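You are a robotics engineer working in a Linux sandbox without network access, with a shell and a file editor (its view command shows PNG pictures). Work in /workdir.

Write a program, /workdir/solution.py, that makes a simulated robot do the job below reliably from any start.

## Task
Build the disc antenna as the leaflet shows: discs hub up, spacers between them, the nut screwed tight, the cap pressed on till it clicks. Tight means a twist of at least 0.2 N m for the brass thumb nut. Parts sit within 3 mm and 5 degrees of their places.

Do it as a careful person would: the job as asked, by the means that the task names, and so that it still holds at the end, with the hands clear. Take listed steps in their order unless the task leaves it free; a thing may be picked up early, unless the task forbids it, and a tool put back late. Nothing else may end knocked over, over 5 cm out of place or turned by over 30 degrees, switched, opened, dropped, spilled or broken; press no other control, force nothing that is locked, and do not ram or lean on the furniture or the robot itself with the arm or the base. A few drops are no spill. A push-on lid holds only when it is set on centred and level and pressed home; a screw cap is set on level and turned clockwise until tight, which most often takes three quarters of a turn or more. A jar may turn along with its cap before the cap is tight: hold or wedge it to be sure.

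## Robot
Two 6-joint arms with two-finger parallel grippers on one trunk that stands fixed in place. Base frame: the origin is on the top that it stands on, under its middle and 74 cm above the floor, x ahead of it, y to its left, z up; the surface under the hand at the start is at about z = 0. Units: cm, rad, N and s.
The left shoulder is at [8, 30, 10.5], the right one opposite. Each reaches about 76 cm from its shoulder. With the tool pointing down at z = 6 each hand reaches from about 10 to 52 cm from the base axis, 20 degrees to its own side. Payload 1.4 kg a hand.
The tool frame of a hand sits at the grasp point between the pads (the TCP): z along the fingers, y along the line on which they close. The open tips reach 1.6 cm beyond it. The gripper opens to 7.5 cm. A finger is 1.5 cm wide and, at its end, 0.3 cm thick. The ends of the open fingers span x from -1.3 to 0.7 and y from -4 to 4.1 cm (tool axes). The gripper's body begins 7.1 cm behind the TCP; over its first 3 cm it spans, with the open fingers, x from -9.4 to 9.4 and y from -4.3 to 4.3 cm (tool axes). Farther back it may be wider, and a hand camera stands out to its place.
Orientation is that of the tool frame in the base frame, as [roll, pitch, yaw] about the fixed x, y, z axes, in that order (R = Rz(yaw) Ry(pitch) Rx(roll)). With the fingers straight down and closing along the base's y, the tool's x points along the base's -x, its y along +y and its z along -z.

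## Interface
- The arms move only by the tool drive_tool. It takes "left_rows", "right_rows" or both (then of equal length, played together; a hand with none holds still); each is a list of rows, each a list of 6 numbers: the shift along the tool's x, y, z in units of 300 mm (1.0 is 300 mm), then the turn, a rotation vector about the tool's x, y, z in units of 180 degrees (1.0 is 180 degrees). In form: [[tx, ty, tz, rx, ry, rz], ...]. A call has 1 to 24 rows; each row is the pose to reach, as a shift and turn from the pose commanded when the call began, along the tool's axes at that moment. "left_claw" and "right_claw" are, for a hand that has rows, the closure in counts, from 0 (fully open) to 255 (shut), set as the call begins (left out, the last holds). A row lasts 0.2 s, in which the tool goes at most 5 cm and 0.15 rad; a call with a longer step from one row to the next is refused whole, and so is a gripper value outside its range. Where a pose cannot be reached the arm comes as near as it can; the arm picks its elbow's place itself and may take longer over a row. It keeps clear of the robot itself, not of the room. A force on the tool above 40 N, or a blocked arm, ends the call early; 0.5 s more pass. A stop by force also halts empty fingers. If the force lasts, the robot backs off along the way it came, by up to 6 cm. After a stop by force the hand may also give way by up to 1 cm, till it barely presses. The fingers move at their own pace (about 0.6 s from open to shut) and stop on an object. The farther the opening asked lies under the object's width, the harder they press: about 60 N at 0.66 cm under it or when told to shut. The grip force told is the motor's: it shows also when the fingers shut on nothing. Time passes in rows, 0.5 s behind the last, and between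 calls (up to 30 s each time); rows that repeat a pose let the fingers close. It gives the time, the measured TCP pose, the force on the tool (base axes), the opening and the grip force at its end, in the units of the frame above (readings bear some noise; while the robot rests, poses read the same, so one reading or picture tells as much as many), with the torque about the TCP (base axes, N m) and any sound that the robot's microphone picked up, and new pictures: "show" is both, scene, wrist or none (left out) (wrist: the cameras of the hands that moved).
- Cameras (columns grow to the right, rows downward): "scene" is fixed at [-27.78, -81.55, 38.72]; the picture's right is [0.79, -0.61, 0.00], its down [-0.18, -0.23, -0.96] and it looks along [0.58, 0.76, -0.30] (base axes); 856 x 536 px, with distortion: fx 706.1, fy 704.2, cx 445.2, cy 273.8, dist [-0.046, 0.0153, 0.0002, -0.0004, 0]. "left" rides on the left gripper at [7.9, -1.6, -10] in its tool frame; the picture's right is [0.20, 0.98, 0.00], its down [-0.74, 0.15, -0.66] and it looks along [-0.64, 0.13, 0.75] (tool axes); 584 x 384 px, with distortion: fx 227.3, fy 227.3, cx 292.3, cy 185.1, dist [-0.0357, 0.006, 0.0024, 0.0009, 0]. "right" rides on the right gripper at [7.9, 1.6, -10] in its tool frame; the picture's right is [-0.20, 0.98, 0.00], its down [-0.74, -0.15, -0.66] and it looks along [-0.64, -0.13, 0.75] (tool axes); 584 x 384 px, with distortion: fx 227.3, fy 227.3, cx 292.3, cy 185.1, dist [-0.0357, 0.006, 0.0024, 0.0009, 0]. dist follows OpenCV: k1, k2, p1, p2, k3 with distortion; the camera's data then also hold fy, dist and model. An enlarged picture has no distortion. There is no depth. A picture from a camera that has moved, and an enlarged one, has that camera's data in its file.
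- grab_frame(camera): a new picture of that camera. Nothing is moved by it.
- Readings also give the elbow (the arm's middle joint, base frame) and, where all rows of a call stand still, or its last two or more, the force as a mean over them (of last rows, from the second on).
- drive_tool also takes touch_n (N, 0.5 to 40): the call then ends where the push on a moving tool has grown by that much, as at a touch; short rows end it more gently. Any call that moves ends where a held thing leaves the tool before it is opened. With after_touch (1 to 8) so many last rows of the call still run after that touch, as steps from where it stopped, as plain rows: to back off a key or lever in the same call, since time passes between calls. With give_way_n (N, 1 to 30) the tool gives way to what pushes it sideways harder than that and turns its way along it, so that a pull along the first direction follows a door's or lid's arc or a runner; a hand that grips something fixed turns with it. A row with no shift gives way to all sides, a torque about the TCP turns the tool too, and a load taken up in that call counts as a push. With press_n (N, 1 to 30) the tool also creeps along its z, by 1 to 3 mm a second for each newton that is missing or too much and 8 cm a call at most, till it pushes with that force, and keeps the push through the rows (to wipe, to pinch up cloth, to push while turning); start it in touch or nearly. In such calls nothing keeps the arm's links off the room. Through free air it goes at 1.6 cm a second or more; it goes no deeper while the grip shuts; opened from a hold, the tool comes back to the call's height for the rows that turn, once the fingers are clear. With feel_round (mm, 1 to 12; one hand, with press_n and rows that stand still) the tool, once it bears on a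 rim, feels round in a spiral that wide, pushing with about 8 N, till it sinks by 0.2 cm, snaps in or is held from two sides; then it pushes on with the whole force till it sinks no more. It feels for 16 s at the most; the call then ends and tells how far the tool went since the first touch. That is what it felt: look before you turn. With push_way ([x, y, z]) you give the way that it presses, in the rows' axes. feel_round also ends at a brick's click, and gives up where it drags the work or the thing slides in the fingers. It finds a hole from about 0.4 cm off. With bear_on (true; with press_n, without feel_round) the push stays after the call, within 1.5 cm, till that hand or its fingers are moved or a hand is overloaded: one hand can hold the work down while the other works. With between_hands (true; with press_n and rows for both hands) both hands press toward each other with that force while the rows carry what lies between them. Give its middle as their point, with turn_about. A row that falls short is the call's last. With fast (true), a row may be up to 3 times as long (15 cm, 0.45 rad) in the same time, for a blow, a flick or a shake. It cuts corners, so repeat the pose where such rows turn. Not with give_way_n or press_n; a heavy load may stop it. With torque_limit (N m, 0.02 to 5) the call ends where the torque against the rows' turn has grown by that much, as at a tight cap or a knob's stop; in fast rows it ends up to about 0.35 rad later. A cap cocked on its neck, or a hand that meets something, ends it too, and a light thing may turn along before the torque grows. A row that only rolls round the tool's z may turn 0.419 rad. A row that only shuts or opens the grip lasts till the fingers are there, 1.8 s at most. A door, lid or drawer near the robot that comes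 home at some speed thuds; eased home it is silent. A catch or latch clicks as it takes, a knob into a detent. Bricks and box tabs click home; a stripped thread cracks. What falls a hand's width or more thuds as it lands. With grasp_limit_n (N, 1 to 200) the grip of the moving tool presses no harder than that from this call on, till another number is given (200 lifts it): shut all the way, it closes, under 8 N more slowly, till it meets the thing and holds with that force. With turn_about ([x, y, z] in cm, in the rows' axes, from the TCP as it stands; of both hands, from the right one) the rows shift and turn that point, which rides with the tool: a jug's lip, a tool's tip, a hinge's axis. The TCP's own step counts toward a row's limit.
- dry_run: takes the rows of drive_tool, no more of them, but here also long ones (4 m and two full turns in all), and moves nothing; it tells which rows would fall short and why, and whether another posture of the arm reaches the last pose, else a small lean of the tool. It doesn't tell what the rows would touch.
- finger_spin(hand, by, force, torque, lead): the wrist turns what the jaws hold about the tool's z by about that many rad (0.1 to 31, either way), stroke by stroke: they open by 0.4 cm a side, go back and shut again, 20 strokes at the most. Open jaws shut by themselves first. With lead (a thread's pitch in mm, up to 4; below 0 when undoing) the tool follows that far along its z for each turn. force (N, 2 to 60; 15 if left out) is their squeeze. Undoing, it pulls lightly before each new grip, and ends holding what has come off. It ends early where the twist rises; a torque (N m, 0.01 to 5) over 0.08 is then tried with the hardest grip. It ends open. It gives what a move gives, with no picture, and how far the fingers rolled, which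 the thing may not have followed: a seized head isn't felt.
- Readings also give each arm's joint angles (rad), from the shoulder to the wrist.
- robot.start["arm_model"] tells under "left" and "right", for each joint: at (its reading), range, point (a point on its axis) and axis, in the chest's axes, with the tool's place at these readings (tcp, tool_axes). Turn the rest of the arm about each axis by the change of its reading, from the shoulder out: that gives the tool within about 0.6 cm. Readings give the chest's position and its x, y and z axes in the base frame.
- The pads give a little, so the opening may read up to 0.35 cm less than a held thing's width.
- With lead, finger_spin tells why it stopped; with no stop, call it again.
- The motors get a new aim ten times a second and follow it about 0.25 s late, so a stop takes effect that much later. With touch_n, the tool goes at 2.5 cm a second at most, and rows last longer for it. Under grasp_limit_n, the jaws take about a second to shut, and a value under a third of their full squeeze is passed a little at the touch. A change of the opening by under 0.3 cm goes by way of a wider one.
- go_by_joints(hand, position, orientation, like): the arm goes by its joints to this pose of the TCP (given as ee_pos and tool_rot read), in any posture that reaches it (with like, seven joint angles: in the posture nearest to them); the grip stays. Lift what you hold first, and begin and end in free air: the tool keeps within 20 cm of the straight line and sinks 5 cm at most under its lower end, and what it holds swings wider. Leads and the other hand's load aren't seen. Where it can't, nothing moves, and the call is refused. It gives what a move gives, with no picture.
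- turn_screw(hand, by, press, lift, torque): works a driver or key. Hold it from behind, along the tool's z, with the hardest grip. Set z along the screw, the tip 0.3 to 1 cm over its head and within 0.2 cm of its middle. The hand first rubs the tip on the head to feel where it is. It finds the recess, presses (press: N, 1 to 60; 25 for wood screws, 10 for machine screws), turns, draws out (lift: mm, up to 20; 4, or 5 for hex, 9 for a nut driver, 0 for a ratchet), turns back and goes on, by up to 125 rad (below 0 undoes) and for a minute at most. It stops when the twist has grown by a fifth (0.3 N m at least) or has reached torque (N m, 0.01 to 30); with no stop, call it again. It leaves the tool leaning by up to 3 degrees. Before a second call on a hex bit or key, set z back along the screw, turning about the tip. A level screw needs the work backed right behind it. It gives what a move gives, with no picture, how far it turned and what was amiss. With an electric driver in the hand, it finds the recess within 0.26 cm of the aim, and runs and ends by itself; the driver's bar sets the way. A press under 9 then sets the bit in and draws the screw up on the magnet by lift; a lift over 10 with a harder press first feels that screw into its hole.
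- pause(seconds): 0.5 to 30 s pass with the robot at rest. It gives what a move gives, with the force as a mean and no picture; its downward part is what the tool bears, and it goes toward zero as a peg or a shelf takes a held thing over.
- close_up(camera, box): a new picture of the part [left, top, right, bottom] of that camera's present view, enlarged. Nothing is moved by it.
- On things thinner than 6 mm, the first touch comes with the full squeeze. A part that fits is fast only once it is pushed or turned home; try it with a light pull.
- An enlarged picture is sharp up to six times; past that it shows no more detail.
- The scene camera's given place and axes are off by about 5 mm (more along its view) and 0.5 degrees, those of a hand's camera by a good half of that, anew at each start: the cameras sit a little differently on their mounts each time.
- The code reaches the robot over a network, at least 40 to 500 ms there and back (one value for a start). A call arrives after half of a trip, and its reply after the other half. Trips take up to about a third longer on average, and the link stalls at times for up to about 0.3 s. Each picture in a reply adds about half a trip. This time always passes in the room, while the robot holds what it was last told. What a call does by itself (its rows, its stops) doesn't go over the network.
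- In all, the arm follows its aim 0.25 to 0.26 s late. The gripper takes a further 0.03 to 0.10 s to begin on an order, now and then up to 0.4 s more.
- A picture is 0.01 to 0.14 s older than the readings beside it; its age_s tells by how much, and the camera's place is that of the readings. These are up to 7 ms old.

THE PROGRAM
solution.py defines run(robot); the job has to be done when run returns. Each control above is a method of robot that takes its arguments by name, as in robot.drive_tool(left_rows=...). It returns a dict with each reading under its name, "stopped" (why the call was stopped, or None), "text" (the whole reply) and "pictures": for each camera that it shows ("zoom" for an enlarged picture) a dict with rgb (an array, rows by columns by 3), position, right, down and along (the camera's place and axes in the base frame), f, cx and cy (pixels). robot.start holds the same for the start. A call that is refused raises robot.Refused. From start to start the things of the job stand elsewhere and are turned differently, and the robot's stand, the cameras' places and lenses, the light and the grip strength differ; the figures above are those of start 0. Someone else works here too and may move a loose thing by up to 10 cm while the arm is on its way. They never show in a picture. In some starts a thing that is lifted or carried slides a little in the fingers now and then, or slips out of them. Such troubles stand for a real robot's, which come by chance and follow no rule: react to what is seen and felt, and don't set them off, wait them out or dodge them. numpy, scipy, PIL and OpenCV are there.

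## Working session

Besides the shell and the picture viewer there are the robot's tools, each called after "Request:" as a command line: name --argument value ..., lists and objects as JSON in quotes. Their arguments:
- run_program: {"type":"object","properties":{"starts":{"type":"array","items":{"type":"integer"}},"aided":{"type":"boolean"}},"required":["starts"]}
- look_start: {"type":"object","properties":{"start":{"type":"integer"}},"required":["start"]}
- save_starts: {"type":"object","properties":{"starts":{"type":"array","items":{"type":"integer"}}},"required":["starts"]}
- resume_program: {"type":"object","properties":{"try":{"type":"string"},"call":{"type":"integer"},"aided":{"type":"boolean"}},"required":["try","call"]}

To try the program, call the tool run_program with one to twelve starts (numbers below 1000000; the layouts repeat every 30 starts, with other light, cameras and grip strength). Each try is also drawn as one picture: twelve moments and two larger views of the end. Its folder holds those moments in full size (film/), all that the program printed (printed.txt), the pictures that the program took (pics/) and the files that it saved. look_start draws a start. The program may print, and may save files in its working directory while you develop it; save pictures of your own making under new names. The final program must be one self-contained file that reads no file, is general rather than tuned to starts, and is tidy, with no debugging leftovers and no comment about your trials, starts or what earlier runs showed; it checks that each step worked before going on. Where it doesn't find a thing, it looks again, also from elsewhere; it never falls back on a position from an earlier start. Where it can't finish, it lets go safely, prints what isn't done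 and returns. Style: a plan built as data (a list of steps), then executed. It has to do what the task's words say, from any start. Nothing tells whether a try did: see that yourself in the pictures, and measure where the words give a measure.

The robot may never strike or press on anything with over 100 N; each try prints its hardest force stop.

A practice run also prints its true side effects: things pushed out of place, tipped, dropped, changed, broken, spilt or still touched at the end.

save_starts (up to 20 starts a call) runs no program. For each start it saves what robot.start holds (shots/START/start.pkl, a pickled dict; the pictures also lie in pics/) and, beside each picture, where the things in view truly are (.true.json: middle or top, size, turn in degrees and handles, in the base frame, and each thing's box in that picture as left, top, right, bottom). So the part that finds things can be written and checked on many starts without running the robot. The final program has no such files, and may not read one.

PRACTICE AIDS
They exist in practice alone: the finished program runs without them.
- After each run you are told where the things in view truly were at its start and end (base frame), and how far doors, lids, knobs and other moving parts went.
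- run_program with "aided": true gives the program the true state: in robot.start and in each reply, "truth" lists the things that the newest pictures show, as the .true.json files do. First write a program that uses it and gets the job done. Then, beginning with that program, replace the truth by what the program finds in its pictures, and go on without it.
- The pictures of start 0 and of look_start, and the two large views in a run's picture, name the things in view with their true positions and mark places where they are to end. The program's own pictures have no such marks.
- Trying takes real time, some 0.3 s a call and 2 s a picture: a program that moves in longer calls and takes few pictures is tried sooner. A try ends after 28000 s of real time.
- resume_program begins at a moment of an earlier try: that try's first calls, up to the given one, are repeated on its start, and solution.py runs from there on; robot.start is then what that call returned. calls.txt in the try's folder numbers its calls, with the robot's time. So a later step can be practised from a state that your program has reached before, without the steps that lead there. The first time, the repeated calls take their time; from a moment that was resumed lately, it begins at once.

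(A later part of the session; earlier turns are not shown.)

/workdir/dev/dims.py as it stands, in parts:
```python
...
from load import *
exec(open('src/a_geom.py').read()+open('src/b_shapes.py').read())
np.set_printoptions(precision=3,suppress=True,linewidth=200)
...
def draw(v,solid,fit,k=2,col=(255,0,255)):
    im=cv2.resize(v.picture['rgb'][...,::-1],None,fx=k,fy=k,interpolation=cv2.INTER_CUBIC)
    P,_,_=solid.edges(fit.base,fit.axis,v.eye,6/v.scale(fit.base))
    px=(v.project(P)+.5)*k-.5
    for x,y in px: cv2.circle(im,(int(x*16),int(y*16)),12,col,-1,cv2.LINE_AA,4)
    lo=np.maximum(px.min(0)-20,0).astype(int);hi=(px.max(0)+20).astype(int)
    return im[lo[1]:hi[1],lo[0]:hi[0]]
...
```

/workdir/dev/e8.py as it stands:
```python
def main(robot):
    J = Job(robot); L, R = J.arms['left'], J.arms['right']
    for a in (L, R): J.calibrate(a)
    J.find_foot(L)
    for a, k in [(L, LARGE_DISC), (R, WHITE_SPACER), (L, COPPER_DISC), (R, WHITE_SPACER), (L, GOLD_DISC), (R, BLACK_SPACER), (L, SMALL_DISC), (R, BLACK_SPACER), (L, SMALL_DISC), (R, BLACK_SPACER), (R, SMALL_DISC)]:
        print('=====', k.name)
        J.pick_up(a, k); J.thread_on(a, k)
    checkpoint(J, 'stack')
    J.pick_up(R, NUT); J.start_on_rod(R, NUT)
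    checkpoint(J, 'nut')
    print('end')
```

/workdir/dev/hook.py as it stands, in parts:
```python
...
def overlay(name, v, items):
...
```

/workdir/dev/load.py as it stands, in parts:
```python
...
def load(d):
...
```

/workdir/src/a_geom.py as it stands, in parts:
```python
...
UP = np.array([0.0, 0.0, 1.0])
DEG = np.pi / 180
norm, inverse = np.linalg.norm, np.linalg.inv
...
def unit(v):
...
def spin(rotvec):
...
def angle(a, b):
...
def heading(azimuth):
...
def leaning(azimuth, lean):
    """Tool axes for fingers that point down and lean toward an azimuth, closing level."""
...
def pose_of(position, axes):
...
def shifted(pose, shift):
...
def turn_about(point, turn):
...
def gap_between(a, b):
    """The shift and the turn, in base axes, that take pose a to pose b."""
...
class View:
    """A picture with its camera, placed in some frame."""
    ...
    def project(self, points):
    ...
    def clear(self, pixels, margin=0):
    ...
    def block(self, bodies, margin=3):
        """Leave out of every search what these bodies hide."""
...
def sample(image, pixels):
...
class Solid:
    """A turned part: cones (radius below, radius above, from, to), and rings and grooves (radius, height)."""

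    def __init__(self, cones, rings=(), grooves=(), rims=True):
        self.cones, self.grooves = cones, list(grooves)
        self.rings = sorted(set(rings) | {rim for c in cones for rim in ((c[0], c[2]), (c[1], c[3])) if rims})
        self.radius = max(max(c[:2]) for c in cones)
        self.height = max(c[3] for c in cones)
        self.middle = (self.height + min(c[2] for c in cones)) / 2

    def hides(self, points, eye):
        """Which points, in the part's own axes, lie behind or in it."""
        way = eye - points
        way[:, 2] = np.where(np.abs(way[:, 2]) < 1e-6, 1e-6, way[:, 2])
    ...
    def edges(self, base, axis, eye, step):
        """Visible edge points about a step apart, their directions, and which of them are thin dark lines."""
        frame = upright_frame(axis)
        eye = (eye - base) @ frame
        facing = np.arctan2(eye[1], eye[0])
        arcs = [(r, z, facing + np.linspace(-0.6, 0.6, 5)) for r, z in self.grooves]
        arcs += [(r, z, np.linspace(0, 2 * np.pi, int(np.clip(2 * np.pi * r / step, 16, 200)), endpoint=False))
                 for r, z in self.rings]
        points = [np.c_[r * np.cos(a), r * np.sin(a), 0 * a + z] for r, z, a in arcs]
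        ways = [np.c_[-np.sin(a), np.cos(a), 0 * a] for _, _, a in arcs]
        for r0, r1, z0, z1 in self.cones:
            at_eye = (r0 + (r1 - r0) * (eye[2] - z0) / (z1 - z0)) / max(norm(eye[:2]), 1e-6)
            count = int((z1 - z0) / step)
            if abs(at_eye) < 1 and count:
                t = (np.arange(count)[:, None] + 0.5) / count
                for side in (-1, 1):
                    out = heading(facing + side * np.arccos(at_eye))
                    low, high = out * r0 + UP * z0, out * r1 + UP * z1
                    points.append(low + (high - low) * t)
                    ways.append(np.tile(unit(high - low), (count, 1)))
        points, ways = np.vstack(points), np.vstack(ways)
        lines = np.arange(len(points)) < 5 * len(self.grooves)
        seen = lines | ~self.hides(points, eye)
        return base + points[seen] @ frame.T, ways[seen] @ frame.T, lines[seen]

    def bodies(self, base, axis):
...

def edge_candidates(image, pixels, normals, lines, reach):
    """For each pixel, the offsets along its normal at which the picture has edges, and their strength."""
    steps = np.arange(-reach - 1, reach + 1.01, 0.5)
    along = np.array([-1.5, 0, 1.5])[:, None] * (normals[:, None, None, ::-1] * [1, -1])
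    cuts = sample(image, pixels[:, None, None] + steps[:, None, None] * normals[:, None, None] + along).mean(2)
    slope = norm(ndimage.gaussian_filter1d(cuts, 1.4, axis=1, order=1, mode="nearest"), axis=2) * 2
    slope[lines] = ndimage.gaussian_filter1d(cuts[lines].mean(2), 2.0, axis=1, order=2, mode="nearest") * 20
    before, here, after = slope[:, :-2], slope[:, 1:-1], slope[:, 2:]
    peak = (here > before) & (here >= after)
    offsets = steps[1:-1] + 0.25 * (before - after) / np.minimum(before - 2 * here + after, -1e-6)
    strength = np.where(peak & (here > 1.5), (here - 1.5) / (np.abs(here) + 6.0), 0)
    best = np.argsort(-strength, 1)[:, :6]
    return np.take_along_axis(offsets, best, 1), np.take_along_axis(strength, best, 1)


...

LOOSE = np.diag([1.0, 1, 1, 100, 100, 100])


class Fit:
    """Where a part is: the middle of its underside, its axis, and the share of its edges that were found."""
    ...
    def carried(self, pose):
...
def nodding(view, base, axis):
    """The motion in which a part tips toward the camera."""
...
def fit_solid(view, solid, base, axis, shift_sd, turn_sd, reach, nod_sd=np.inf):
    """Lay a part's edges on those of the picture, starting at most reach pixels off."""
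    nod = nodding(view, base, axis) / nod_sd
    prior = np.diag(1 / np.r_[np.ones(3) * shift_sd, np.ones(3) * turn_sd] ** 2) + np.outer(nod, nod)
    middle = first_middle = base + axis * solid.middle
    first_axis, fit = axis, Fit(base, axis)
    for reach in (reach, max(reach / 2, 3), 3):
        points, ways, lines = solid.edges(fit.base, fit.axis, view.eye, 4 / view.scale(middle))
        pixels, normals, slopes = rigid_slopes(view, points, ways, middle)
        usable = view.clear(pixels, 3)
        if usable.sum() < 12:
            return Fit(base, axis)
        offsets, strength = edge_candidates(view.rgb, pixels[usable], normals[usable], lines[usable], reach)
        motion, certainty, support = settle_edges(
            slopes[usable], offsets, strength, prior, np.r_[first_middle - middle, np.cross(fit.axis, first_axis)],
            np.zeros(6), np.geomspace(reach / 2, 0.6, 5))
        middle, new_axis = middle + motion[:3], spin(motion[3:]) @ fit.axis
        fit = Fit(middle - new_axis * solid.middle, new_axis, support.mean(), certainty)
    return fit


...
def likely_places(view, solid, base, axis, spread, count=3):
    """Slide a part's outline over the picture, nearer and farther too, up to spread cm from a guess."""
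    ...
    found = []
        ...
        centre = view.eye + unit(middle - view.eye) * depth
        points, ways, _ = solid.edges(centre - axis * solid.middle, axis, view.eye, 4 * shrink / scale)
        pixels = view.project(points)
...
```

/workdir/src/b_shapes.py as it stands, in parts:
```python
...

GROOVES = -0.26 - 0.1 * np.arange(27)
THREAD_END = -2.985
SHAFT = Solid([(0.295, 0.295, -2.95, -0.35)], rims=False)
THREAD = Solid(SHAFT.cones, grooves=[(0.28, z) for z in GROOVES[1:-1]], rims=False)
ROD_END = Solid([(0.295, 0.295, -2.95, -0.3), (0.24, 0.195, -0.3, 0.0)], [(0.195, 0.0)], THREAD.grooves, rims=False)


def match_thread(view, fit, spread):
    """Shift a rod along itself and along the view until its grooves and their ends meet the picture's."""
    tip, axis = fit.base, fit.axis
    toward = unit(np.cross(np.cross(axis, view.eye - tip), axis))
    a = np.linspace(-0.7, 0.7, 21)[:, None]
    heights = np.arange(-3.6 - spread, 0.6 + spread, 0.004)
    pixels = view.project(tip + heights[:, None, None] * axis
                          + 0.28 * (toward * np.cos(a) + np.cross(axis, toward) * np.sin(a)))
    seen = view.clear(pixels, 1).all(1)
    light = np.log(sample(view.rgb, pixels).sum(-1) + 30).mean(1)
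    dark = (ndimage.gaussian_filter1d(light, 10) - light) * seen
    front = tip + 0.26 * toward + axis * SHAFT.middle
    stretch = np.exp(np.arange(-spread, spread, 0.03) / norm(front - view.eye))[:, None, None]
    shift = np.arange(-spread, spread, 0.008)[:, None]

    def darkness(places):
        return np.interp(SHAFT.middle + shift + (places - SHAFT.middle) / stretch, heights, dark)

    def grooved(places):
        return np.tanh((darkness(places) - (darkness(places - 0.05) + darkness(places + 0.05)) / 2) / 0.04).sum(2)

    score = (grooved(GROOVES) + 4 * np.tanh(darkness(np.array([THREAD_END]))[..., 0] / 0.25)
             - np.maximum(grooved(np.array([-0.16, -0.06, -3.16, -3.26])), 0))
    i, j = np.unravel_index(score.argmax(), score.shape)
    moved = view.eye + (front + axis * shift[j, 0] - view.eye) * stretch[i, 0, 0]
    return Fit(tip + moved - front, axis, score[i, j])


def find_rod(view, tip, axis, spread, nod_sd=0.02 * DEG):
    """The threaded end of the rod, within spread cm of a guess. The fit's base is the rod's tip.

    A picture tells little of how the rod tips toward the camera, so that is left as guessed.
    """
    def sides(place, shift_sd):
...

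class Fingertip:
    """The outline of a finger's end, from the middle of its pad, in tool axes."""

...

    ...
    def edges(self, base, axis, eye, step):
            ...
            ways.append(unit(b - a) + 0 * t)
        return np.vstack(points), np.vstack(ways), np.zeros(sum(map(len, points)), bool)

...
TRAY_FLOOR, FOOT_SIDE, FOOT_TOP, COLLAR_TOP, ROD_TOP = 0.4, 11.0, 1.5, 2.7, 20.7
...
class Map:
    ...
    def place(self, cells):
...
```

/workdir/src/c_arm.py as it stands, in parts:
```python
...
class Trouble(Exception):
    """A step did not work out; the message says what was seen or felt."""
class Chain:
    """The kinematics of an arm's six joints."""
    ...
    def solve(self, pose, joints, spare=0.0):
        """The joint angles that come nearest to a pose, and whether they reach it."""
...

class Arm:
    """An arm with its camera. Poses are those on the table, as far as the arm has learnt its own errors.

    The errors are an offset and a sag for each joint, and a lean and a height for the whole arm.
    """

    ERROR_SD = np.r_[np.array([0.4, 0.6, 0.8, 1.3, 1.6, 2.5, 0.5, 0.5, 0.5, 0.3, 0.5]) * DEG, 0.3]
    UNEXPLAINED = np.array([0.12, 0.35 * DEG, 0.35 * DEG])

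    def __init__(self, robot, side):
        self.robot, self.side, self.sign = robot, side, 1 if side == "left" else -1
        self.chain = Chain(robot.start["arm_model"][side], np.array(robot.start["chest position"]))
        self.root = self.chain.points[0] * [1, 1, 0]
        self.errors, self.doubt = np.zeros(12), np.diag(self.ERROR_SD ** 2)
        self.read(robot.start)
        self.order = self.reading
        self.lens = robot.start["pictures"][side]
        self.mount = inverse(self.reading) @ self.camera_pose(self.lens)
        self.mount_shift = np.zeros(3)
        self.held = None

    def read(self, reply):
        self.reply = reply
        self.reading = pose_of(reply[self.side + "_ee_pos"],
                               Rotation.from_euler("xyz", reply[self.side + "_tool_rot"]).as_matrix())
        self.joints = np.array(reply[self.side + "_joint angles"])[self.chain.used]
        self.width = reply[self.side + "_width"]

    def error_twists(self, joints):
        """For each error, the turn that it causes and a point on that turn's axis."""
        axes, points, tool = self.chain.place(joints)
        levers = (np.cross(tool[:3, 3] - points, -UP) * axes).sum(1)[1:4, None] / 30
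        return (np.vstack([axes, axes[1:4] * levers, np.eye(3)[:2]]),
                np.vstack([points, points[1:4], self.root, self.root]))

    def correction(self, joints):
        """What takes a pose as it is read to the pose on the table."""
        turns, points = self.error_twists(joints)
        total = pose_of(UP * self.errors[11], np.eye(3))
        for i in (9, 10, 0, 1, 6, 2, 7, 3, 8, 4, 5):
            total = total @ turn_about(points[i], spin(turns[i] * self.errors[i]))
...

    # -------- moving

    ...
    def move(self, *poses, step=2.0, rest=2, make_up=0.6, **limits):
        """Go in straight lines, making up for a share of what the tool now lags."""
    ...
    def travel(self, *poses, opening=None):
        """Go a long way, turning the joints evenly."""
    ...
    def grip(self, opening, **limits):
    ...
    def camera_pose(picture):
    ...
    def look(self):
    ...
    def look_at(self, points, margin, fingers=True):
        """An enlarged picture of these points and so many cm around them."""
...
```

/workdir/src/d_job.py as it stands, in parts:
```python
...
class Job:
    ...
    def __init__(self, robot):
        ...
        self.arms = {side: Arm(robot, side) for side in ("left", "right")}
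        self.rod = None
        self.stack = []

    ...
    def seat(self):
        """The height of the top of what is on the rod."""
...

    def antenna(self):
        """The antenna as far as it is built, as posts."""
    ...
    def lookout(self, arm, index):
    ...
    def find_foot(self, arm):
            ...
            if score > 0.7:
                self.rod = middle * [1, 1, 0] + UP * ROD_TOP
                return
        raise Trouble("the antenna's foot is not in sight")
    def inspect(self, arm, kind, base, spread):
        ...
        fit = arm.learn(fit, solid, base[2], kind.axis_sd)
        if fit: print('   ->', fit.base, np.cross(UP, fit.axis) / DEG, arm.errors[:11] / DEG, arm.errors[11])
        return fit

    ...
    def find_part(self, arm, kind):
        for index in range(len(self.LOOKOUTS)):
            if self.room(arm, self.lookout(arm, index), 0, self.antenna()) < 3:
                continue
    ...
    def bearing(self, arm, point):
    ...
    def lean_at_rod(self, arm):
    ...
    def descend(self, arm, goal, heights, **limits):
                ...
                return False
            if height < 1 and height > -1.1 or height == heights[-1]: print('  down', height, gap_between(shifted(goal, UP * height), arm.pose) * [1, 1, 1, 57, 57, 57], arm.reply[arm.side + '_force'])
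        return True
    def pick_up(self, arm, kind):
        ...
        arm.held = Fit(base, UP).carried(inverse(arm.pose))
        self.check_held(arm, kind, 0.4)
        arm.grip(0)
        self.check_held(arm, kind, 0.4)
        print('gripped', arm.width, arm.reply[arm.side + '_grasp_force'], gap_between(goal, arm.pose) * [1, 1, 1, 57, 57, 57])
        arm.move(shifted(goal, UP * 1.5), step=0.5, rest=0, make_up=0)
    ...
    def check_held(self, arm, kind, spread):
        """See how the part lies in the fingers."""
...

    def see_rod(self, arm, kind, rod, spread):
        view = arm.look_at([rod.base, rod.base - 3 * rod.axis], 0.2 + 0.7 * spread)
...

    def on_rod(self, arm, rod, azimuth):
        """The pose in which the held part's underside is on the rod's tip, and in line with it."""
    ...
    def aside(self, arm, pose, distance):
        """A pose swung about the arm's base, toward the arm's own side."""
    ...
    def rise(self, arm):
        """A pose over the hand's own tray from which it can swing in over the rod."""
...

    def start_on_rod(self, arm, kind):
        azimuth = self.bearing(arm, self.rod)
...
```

View /tmp/m.jpg

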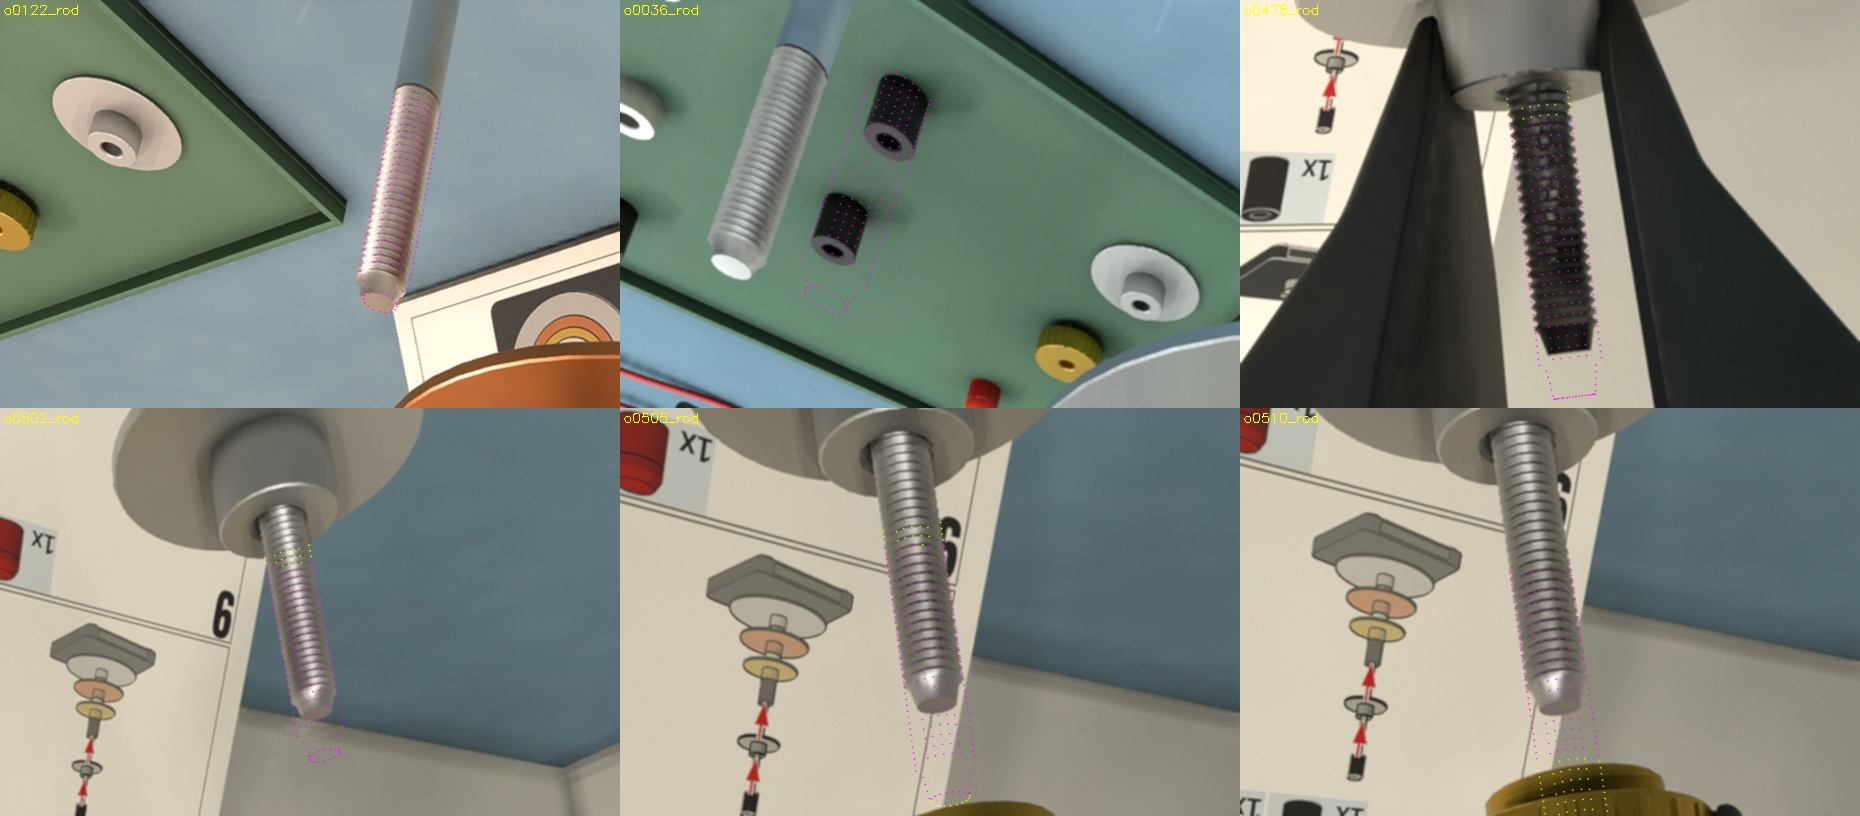

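```bash
cd /workdir
python - <<'E'
s=open('src/b_shapes.py').read()
a=s.index("GROOVES = "); b=s.index("class Fingertip")
s=s[:a]+'''GROOVES = -0.26 - 0.1 * np.arange(27)
THREAD_END = -2.985
SHAFT = Solid([(0.295, 0.295, -2.95, -0.35)], rims=False)
ROD_END = Solid([(0.295, 0.295, -2.95, -0.3), (0.24, 0.195, -0.3, 0.0)], [(0.195, 0.0)], rims=False)


def match_thread(view, fit, spread, step):
    """Shift a rod along itself and along the view until its grooves and their ends meet the picture's."""
    tip, axis = fit.base, fit.axis
    toward = unit(np.cross(np.cross(axis, view.eye - tip), axis))
    a = np.linspace(-0.7, 0.7, 21)[:, None]
    heights = np.arange(-3.6 - spread, 0.6 + spread, 0.004)
    pixels = view.project(tip + heights[:, None, None] * axis
                          + 0.28 * (toward * np.cos(a) + np.cross(axis, toward) * np.sin(a)))
    seen = view.clear(pixels, 1).all(1)
    light = np.log(sample(view.rgb, pixels).sum(-1) + 30).mean(1)
    dark = ndimage.gaussian_filter1d(light, 10) - light
    dip = dark - (np.roll(dark, 12) + np.roll(dark, -12)) / 2
    groove, end = (np.tanh(dip / 0.04) - 0.4) * seen, 2 * np.tanh(dark / 0.25) * seen
    front = tip + 0.26 * toward + axis * SHAFT.middle
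    stretch = np.exp(np.arange(-spread, spread, step) / norm(front - view.eye))[:, None, None]
    shift = np.arange(-spread, spread, step / 4)[:, None]

    def total(values, places):
        return np.interp(SHAFT.middle + shift + (places - SHAFT.middle) / stretch, heights, values).sum(2)

    score = total(groove, GROOVES) + total(end, np.array([THREAD_END]))
    i, j = np.unravel_index(score.argmax(), score.shape)
    moved = view.eye + (front + axis * shift[j, 0] - view.eye) * stretch[i, 0, 0]
    return Fit(tip + moved - front, axis, score[i, j])


def find_rod(view, tip, axis, spread):
    """The threaded end of the rod within spread cm of a guess, or None. The fit's base is the rod's tip.

    The grooves tell the range, given how the rod tips toward the camera; that is left as guessed.
    """
    def sides(place, shift_sd):
        return fit_solid(view, SHAFT, place, axis, shift_sd, 3 * DEG, 8, 0.02 * DEG)

    places, _ = likely_places(view, ROD_END, tip, axis, spread, 5)
    rough = max((match_thread(view, sides(place, 0.2), spread + 0.3, 0.04) for place in places), key=lambda f: f.score)
    outline = sides(rough.base, 0.08)
    fit = match_thread(view, outline, 0.35, 0.01)
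    if fit.score < 4 or outline.score < 0.35:
        return None
    sight = view.eye - fit.base - fit.axis * ROD_END.middle
    side = nodding(view, fit.base, fit.axis)[3:]
    slips = np.array([np.r_[sight / np.tan(angle(sight, fit.axis)), side] * 5 * DEG,
                      np.r_[0, 0, 0, np.cross(side, fit.axis)] * 0.2 * DEG, np.r_[0, 0, 0, fit.axis],
                      np.r_[unit(sight) * 0.04, 0, 0, 0], np.r_[side * 0.02, 0, 0, 0], np.r_[fit.axis * 0.08, 0, 0, 0]])
    fit.certainty = inverse(slips.T @ slips)
    return fit


'''+s[b:]
open('src/b_shapes.py','w').write(s)

s=open('src/a_geom.py').read()
s=s.replace('''    """A turned part: cones (radius below, radius above, from, to), and rings and grooves (radius, height)."""

    def __init__(self, cones, rings=(), grooves=(), rims=True):
        self.cones, self.grooves = cones, list(grooves)
''','''    """A turned part: cones (radius below, radius above, from, to) and further rings (radius, height)."""

    def __init__(self, cones, rings=(), rims=True):
        self.cones = cones
''')
s=s.replace('''"""Visible edge points about a step apart, their directions, and which of them are thin dark lines."""''','''"""Visible edge points about a step apart, and their directions."""''')
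s=s.replace('''        arcs = [(r, z, facing + np.linspace(-0.6, 0.6, 5)) for r, z in self.grooves]
        arcs += [(r, z, np.linspace(0, 2 * np.pi, int(np.clip(2 * np.pi * r / step, 16, 200)), endpoint=False))
                 for r, z in self.rings]''','''        arcs = [(r, z, np.linspace(0, 2 * np.pi, int(np.clip(2 * np.pi * r / step, 16, 200)), endpoint=False))
                for r, z in self.rings]''')
s=s.replace('''        lines = np.arange(len(points)) < 5 * len(self.grooves)
        seen = lines | ~self.hides(points, eye)
        return base + points[seen] @ frame.T, ways[seen] @ frame.T, lines[seen]''','''        seen = ~self.hides(points, eye)
        return base + points[seen] @ frame.T, ways[seen] @ frame.T''')
s=s.replace("def edge_candidates(image, pixels, normals, lines, reach):","def edge_candidates(image, pixels, normals, reach):")
s=s.replace('''    slope[lines] = ndimage.gaussian_filter1d(cuts[lines].mean(2), 2.0, axis=1, order=2, mode="nearest") * 20\n''','')
s=s.replace("points, ways, lines = solid.edges","points, ways = solid.edges").replace("normals[usable], lines[usable], reach","normals[usable], reach").replace("points, ways, _ = solid.edges","points, ways = solid.edges")
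s=s.replace("LOOSE = np.diag([1.0, 1, 1, 100, 100, 100])\n\n\n","")
open('src/a_geom.py','w').write(s)
s=open('src/b_shapes.py').read()
s=s.replace("return np.vstack(points), np.vstack(ways), np.zeros(sum(map(len, points)), bool)","return np.vstack(points), np.vstack(ways)")
open('src/b_shapes.py','w').write(s)
s=open('dev/dims.py').read()
s=s.replace("P,_,_=solid.edges","P,_=solid.edges")
open('dev/dims.py','w').write(s)

s=open('src/c_arm.py').read()
a=s.index("class Arm:"); b=s.index("    # -------- moving")
s=s[:a]+'''class Arm:
    """An arm with its camera. Poses are those on the table, as far as the arm has learnt its own errors.

    One filter holds these errors, each in units of its likely size, and last the place of the rod.
    """

    def __init__(self, robot, side):
        self.robot, self.side, self.sign = robot, side, 1 if side == "left" else -1
        self.chain = Chain(robot.start["arm_model"][side], np.array(robot.start["chest position"]))
        self.root = self.chain.points[0] * [1, 1, 0]
        self.read(robot.start)
        self.order = self.reading
        count = len(self.error_modes(self.joints)[0]) + 2
        self.errors, self.doubt = np.zeros(count), np.eye(count)
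        self.lens = robot.start["pictures"][side]
        self.mount = inverse(self.reading) @ self.camera_pose(self.lens)
        self.mount_shift = np.zeros(3)
        self.held = None

    def read(self, reply):
        self.reply = reply
        self.reading = pose_of(reply[self.side + "_ee_pos"],
                               Rotation.from_euler("xyz", reply[self.side + "_tool_rot"]).as_matrix())
        self.joints = np.array(reply[self.side + "_joint angles"])[self.chain.used]
        self.width = reply[self.side + "_width"]

    # -------- learning its errors

    def error_modes(self, joints):
        """What each error does: a turn, a point on that turn's axis, and a shift.

        The arm stands askew, its joints are offset and sag, the hand sits askew, and up at the rod all is a bit other.
        """
        axes, points, tool = self.chain.place(joints)
        tcp, nothing = tool[:3, 3], np.zeros(3)
        sags = (np.cross(tcp - points, -UP) * axes).sum(1) / 30 * [0, 0.5, 0.5, 0.5, 0, 0]
        raised = np.clip((tcp[2] - 9) / 5, 0, 1) * np.clip((tool[2, 2] + 0.98) / 0.06, 0, 1)
        turns = [(axis * size, self.root) for axis, size in zip(np.eye(3), (0.3, 0.5))]
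        for axis, point, offset, sag in zip(axes, points, (0.4, 0.6, 0.8, 1.3, 1.6, 2.5), sags):
            turns += [(axis * offset, point), (axis * sag, point)]
        turns += [(axis * 0.3, tcp) for axis in (*tool[:3, :3].T, axes[3] * raised, np.cross(axes[3], UP) * raised)]
        shifts = [UP * 0.3, UP * 0.12 * raised, *tool[:3, :3].T * 0.15]
        return np.array([(turn * DEG, point, nothing) for turn, point in turns]
                        + [(nothing, nothing, shift) for shift in shifts]).swapaxes(0, 1)

    def correction(self, joints):
        """What takes a pose as it is read to the pose on the table."""
        turns, points, shifts = self.error_modes(joints)
        total = pose_of(self.errors[:-2] @ shifts, np.eye(3))
        for turn, point in zip(turns * self.errors[:-2, None], points):
            if turn.any():
                total = total @ turn_about(point, spin(turn))
        return total

    @property
    def pose(self):
        return self.correction(self.joints) @ self.reading

    @property
    def rod(self):
        """Where this arm takes the rod's tip to be."""
        return np.r_[self.errors[-2:], ROD_TOP]

    def expect_rod(self, place):
        """Forget where the rod was; it is about here."""
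        self.errors[-2:] = place[:2]
        self.doubt[-2:, :] = self.doubt[:, -2:] = 0
        self.doubt[-2:, -2:] = np.eye(2) * 3.0 ** 2

    def learn(self, fit, solid, level, axis_sd=0.0, on_rod=False, level_sd=0.0):
        """Learn from a thing that stands upright at a known level. Gives its fit anew, or None if it doesn't."""
        middle = fit.base + fit.axis * solid.middle
        turns, points, shifts = self.error_modes(self.joints)
        rows = slice(0 if on_rod else 2, 5)
        slopes = np.vstack([np.c_[np.cross(turns, middle - points) + shifts, turns[:, :2]], -np.eye(5)[:2]]).T[rows]
        miss = np.r_[np.r_[self.rod[:2], level + solid.middle] - middle, np.cross(fit.axis, UP)[:2]][rows]
        blur = inverse(fit.certainty + np.diag([1, 1, 1, 1, 1, 1.0])) + np.diag([0, 0, level_sd, axis_sd, axis_sd, 0]) ** 2
        play = np.diag(np.repeat([0.05, 0.15 * DEG] if on_rod else [0.12, 0.35 * DEG], 3) ** 2)
        pull = np.linalg.solve(slopes @ self.doubt @ slopes.T + (blur + play)[rows, rows],
                               np.c_[miss, slopes @ self.doubt])
        print('      learn', miss * np.array([1, 1, 1, 57.3, 57.3])[rows], 'chi %.1f' % (miss @ pull[:, 0]))
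        if miss @ pull[:, 0] > 35:
            return None
        before = self.correction(self.joints)
        self.errors = self.errors + self.doubt @ slopes.T @ pull[:, 0]
        self.doubt = self.doubt - self.doubt @ slopes.T @ pull[:, 1:]
        motion = blur[:, rows] @ pull[:, 0]
        axis = spin(motion[3:]) @ fit.axis
        return Fit(middle + motion[:3] - axis * solid.middle, axis, fit.score).carried(
            self.correction(self.joints) @ inverse(before))

'''+s[b:]
open('src/c_arm.py','w').write(s)

s=open('src/d_job.py').read()
s=s.replace("        if fit: print('   ->', fit.base, np.cross(UP, fit.axis) / DEG, arm.errors[:11] / DEG, arm.errors[11])\n","")
s=s.replace("        self.rod = None\n","")
s=s.replace("def antenna(self):","def antenna(self, arm):").replace("self.antenna()","self.antenna(arm)")
s=s.replace("""                self.rod = middle * [1, 1, 0] + UP * ROD_TOP
                return""","""                for each in self.arms.values():
                    each.expect_rod(middle)
                return""")
s=s.replace("self.rod","arm.rod")
a=s.index("    def see_rod"); b=s.index("    def on_rod")
s=s[:a]+'''    def see_rod(self, arm, kind, spread):
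        tip = arm.rod
        view = arm.look_at([tip, tip - 3 * UP], 0.2 + 0.7 * spread)
        if arm.held:
            held = arm.held.carried(view.tool)
            view.block(kind.solid.bodies(held.base, held.axis), 6)
        if self.stack:
            top = self.stack[-1]
            view.block(top.solid.bodies(tip + UP * (self.seat() - top.seated - ROD_TOP), UP)[-1:], 0)
        fit = find_rod(view, tip, UP, spread)
        overlay('rod', view, [(ROD_END, fit or Fit(tip, UP))])
        if not fit:
            print('no rod')
            return None
        frame = spin(UP * self.bearing(arm, tip))
        print('rod score %.1f' % fit.score, 'out/side/up', (fit.base - tip) @ frame, 'tilt', np.cross(UP, fit.axis) @ frame / DEG, 'eye', (view.eye - tip) @ frame)
        fit = arm.learn(fit, ROD_END, ROD_TOP, on_rod=True)
        if fit: print('      ->', (fit.base - tip) @ frame, (fit.base - arm.rod) @ frame, arm.rod)
        return fit

'''+s[b:]
a=s.index("    def start_on_rod")
s=s[:a]+'''    def meet_rod(self, arm):
        """Find the rod with the empty hand, and see it from both sides and from low down."""
        def over():
            azimuth = self.bearing(arm, arm.rod)
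            return pose_of(arm.rod + UP * 3.5 - heading(azimuth), leaning(azimuth, self.lean_at_rod(arm)))

        arm.travel(self.rise(arm), self.aside(arm, over(), 7), opening=0.2)
        if not self.see_rod(arm, None, 3.5):
            raise Trouble("the rod is not in sight")
        for side, height in ((-7, 0), (0, 0), (7, 0), (6, -7)):
            arm.travel(self.aside(arm, shifted(over(), UP * height), side))
            self.see_rod(arm, None, 0.6)
        arm.travel(self.aside(arm, over(), 9), self.lookout(arm, 0))

    def start_on_rod(self, arm, kind):
        azimuth = self.bearing(arm, arm.rod)

        def beside(height):
            return self.aside(arm, shifted(self.on_rod(arm, Fit(arm.rod, UP), azimuth), UP * height), 6.7)

        arm.travel(self.rise(arm), beside(1.6))
        self.check_held(arm, kind, 0.4)
        rod = self.see_rod(arm, kind, 1.0)
        if not rod:
            raise Trouble("the rod is not in sight")
        arm.move(beside(-4.5))
        self.see_rod(arm, kind, 0.5)
        arm.move(beside(1.8))
        rod = Fit(arm.rod, UP)
        self.descend(arm, self.on_rod(arm, rod, azimuth), [1.8, 1.3])
        if kind.solid.radius < 4:
            rod = self.see_rod(arm, kind, 0.5) or rod
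        self.descend(arm, self.on_rod(arm, rod, azimuth), [0.9, 0.55, 0.25])
        self.check_held(arm, kind, 0.3)
        if kind.solid.radius < 2:
            rod = self.see_rod(arm, kind, 0.3) or rod
        return rod, azimuth

    def thread_on(self, arm, kind):
        rod, azimuth = self.start_on_rod(arm, kind)
        for out in (0, 0.18, -0.18, 0.36, -0.36):
            goal = shifted(self.on_rod(arm, rod, azimuth), heading(azimuth) * out)
            if out:
                self.descend(arm, goal, [1.0, 0.6, 0.25])
            self.descend(arm, goal, [-0.1, -0.4, -0.7], make_up=0.3, touch_n=20)
            if arm.pose[2, 3] < goal[2, 3] - 0.35:
                break
            print('MISSED')
            arm.move(shifted(arm.pose, UP * 1.0))
        else:
            raise Trouble("does not go on")
        lowest = max(self.seat() - ROD_TOP + 0.15, -6.5)
        self.descend(arm, goal, np.linspace(-0.7, lowest, int(-lowest / 1.5) + 2)[1:], make_up=0.3, touch_n=20)
        self.check_held(arm, kind, 0.3)
        arm.grip(kind.width + 1.0)
        arm.held = None
        self.stack.append(kind)
        away = shifted(arm.pose, UP * 1.0 - heading(azimuth) * 1.0)
        arm.move(away, shifted(away, UP * 2 - heading(azimuth) * 6))
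        arm.look()
        arm.travel(shifted(goal, UP * 2 - heading(azimuth) * 8), self.lookout(arm, 0), opening=0.2)
'''
s=s.replace("""        self.check_held(arm, kind, 0.4)
        arm.grip(0)
        self.check_held(arm, kind, 0.4)
""","""        arm.grip(0)
""")
s=s.replace("""gap_between(shifted(goal, UP * height), arm.pose) * [1, 1, 1, 57, 57, 57], arm.reply[arm.side + '_force'])""","""(gap_between(shifted(goal, UP * height), arm.pose).reshape(2, 3) @ spin(UP * self.bearing(arm, goal[:3, 3]))).ravel() * [1, 1, 1, 57, 57, 57], arm.reply[arm.side + '_force'] @ spin(UP * self.bearing(arm, goal[:3, 3])))""")
open('src/d_job.py','w').write(s)
s=open('dev/e8.py').read()
s=s.replace("    J.find_foot(L)\n","    J.find_foot(L)\n    for a in (L, R): J.meet_rod(a)\n")
open('dev/e8.py','w').write(s)
E
./mk.sh dev/hook.py dev/e8.py
cat > dev/views.py <<'E'
import sys; sys.path[:0]=['dev']
from dims import *
def saved(f):
    d=pickle.load(open(f,'rb')); v=View(d['picture'],d['eye'],d['axes']); v.blocked=np.float32(d['blocked']); v.tool=d['tool']
    return v,[Fit(*x) for x in d['fits']]
E
cat > /tmp/t.py <<'E'
import sys; sys.path[:0]=['dev']
from views import *
import time
for f in sorted(glob.glob('runs/017_start*/*rod.pkl')):
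    v,(old,)=saved(f); tip=old.base*[1,1,0]+UP*20.7; t=time.time()
    if v.eye[2]<22: continue
    fit=find_rod(v,tip,UP,2.5 if 'start2' in f else 1.0)
    out=unit((tip-v.eye)*[1,1,0]); F=np.stack([out,np.cross(UP,out),UP],1)
    print(f[9:],'%.2f'%old.score, fit and ((fit.base-tip)@F, np.cross(UP,fit.axis)@F/DEG, np.cross(UP,old.axis)@F/DEG, round(fit.score,1)), '%.1fs'%(time.time()-t))
E
python /tmp/t.py | sed 's/array//g; s/np.float64//g'
```

```text
start16/o0040_rod.pkl 0.91 (([ 0.031, -0.004,  0.009]), ([-0.412,  0.   ,  0.   ]), ([-0.5,  0. ,  0. ]), (18.1)) 0.2s
start16/o0081_rod.pkl 0.95 (([ 0.005, -0.001,  0.097]), ([-0.229, -0.   ,  0.   ]), ([-0.248,  0.001,  0.   ]), (18.1)) 0.1s
start16/o0084_rod.pkl 0.86 (([ 0.002, -0.001,  0.09 ]), ([-0.192,  0.   ,  0.   ]), ([-0.22 , -0.006,  0.   ]), (18.1)) 0.2s
start16/o0089_rod.pkl 0.81 (([ 0.059, -0.003, -0.016]), ([0.022, 0.   , 0.   ]), ([-0.028,  0.019,  0.   ]), (18.1)) 0.2s
start16/o0124_rod.pkl 0.93 (([ 0.009, -0.002,  0.019]), ([-0.213,  0.   ,  0.   ]), ([-0.244,  0.   ,  0.   ]), (18.1)) 0.1s
start16/o0165_rod.pkl 0.95 (([ 0.03 , -0.001, -0.023]), ([ 0.034, -0.   ,  0.   ]), ([0.004, 0.001, 0.   ]), (18.0)) 0.1s
start16/o0168_rod.pkl 0.88 (([ 0.065, -0.002,  0.049]), ([-0.091,  0.   ,  0.   ]), ([-0.126,  0.002,  0.   ]), (18.1)) 0.2s
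start16/o0173_rod.pkl 0.82 (([ 0.026, -0.004,  0.027]), ([-0.028,  0.   ,  0.   ]), ([-0.112,  0.035,  0.   ]), (18.1)) 0.2s
start16/o0208_rod.pkl 0.89 (([ 0.007, -0.005,  0.014]), ([-0.122,  0.   ,  0.   ]), ([-0.222,  0.   ,  0.   ]), (17.9)) 0.1s
start16/o0211_rod.pkl 0.83 (([-0.055,  0.003,  0.156]), ([-0.21,  0.  ,  0.  ]), ([-0.144,  0.037,  0.   ]), (13.2)) 0.2s
start16/o0250_rod.pkl 0.93 (([ 0.01 , -0.001,  0.016]), ([ 0.196, -0.   ,  0.   ]), ([0.188, 0.001, 0.   ]), (18.0)) 0.1s
start16/o0253_rod.pkl 0.90 (([ 0.024, -0.002,  0.064]), ([-0.017,  0.   ,  0.   ]), ([-0.053,  0.036,  0.   ]), (18.1)) 0.2s
start16/o0258_rod.pkl 0.87 (([ 0.023, -0.002,  0.022]), ([-0.037,  0.   ,  0.   ]), ([-0.085,  0.041,  0.   ]), (18.1)) 0.2s
start16/o0293_rod.pkl 0.93 (([ 0.003, -0.001, -0.035]), ([-0.133,  0.   ,  0.   ]), ([-0.137,  0.   ,  0.   ]), (18.1)) 0.1s
start16/o0296_rod.pkl 0.91 (([ 0.018, -0.001,  0.064]), ([-0.263,  0.   ,  0.   ]), ([-0.277, -0.   ,  0.   ]), (17.0)) 0.2s
start16/o0335_rod.pkl 0.94 (([ 0.021, -0.001, -0.028]), ([ 0.146, -0.   ,  0.   ]), ([0.125, 0.001, 0.   ]), (18.0)) 0.1s
start16/o0338_rod.pkl 0.91 (([ 0.047, -0.001,  0.009]), ([0.021, 0.   , 0.   ]), ([-0.009,  0.011,  0.   ]), (18.1)) 0.2s
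start16/o0343_rod.pkl 0.86 (([ 0.045, -0.002,  0.003]), ([-0.004,  0.   ,  0.   ]), ([-0.045,  0.02 ,  0.   ]), (18.1)) 0.2s
start16/o0378_rod.pkl 0.92 (([-0.029, -0.005,  0.021]), ([-0.141,  0.   ,  0.   ]), ([-0.251,  0.   ,  0.   ]), (18.0)) 0.1s
start16/o0381_rod.pkl 0.88 (([-0.056, -0.   ,  0.115]), ([-0.214,  0.   ,  0.   ]), ([-0.209,  0.036,  0.   ]), (16.8)) 0.2s
start16/o0420_rod.pkl 0.93 (([ 0.023, -0.001, -0.062]), ([ 0.091, -0.   ,  0.   ]), ([0.075, 0.001, 0.   ]), (18.0)) 0.1s
start16/o0423_rod.pkl 0.89 (([ 0.01 , -0.002,  0.077]), ([0.048, 0.   , 0.   ]), ([ 0.004, -0.015,  0.   ]), (18.1)) 0.2s
start16/o0428_rod.pkl 0.87 (([ 0.049, -0.003, -0.023]), ([0.035, 0.   , 0.   ]), ([-0.037,  0.041,  0.   ]), (18.1)) 0.2s
start16/o0462_rod.pkl 0.97 (([-0.022, -0.001, -0.058]), ([ 0.003, -0.   ,  0.   ]), ([-0.001,  0.   ,  0.   ]), (16.2)) 0.2s
start16/o0465_rod.pkl 0.84 (([-0.018, -0.004,  0.032]), ([-0.061,  0.   ,  0.   ]), ([-0.131,  0.017,  0.   ]), (18.1)) 0.2s
start16/o0502_rod.pkl 0.82 (([-0.022,  0.   ,  0.031]), ([0.122, 0.   , 0.   ]), ([0.102, 0.   , 0.   ]), (10.4)) 0.1s
start16/o0505_rod.pkl 0.60 (([-0.012,  0.005,  0.083]), ([0.153, 0.   , 0.   ]), ([0.245, 0.224, 0.   ]), (8.8)) 0.2s
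start16/o0510_rod.pkl 0.55 (([-0.258,  0.002,  0.547]), ([-0.063,  0.   ,  0.   ]), ([-0.05,  0.22,  0.  ]), (9.1)) 0.2s
start2/o0036_rod.pkl 0.21 (([ 2.057, -0.973,  0.305]), ([-0.458,  0.033,  0.   ]), ([1.317, 0.027, 0.   ]), (17.9)) 0.6s
start9/o0038_rod.pkl 0.88 (([ 0.145, -0.005,  0.101]), ([-0.554, -0.   ,  0.   ]), ([-0.686,  0.   ,  0.   ]), (17.4)) 0.1s
start9/o0079_rod.pkl 0.92 (([-0.017, -0.001,  0.363]), ([1.796, 0.002, 0.   ]), ([1.784, 0.   , 0.   ]), (14.6)) 0.1s
start9/o0082_rod.pkl 0.93 (([ 0.036, -0.   ,  0.043]), ([0.447, 0.   , 0.   ]), ([0.435, 0.22 , 0.   ]), (18.0)) 0.2s
start9/o0087_rod.pkl 0.93 (([ 0.075, -0.   , -0.055]), ([0.145, 0.   , 0.   ]), ([0.135, 0.054, 0.   ]), (17.9)) 0.2s
start9/o0122_rod.pkl 0.73 (([ 0.085, -0.024,  0.053]), ([-0.317,  0.   ,  0.   ]), ([-0.777,  0.001,  0.   ]), (16.4)) 0.1s
```

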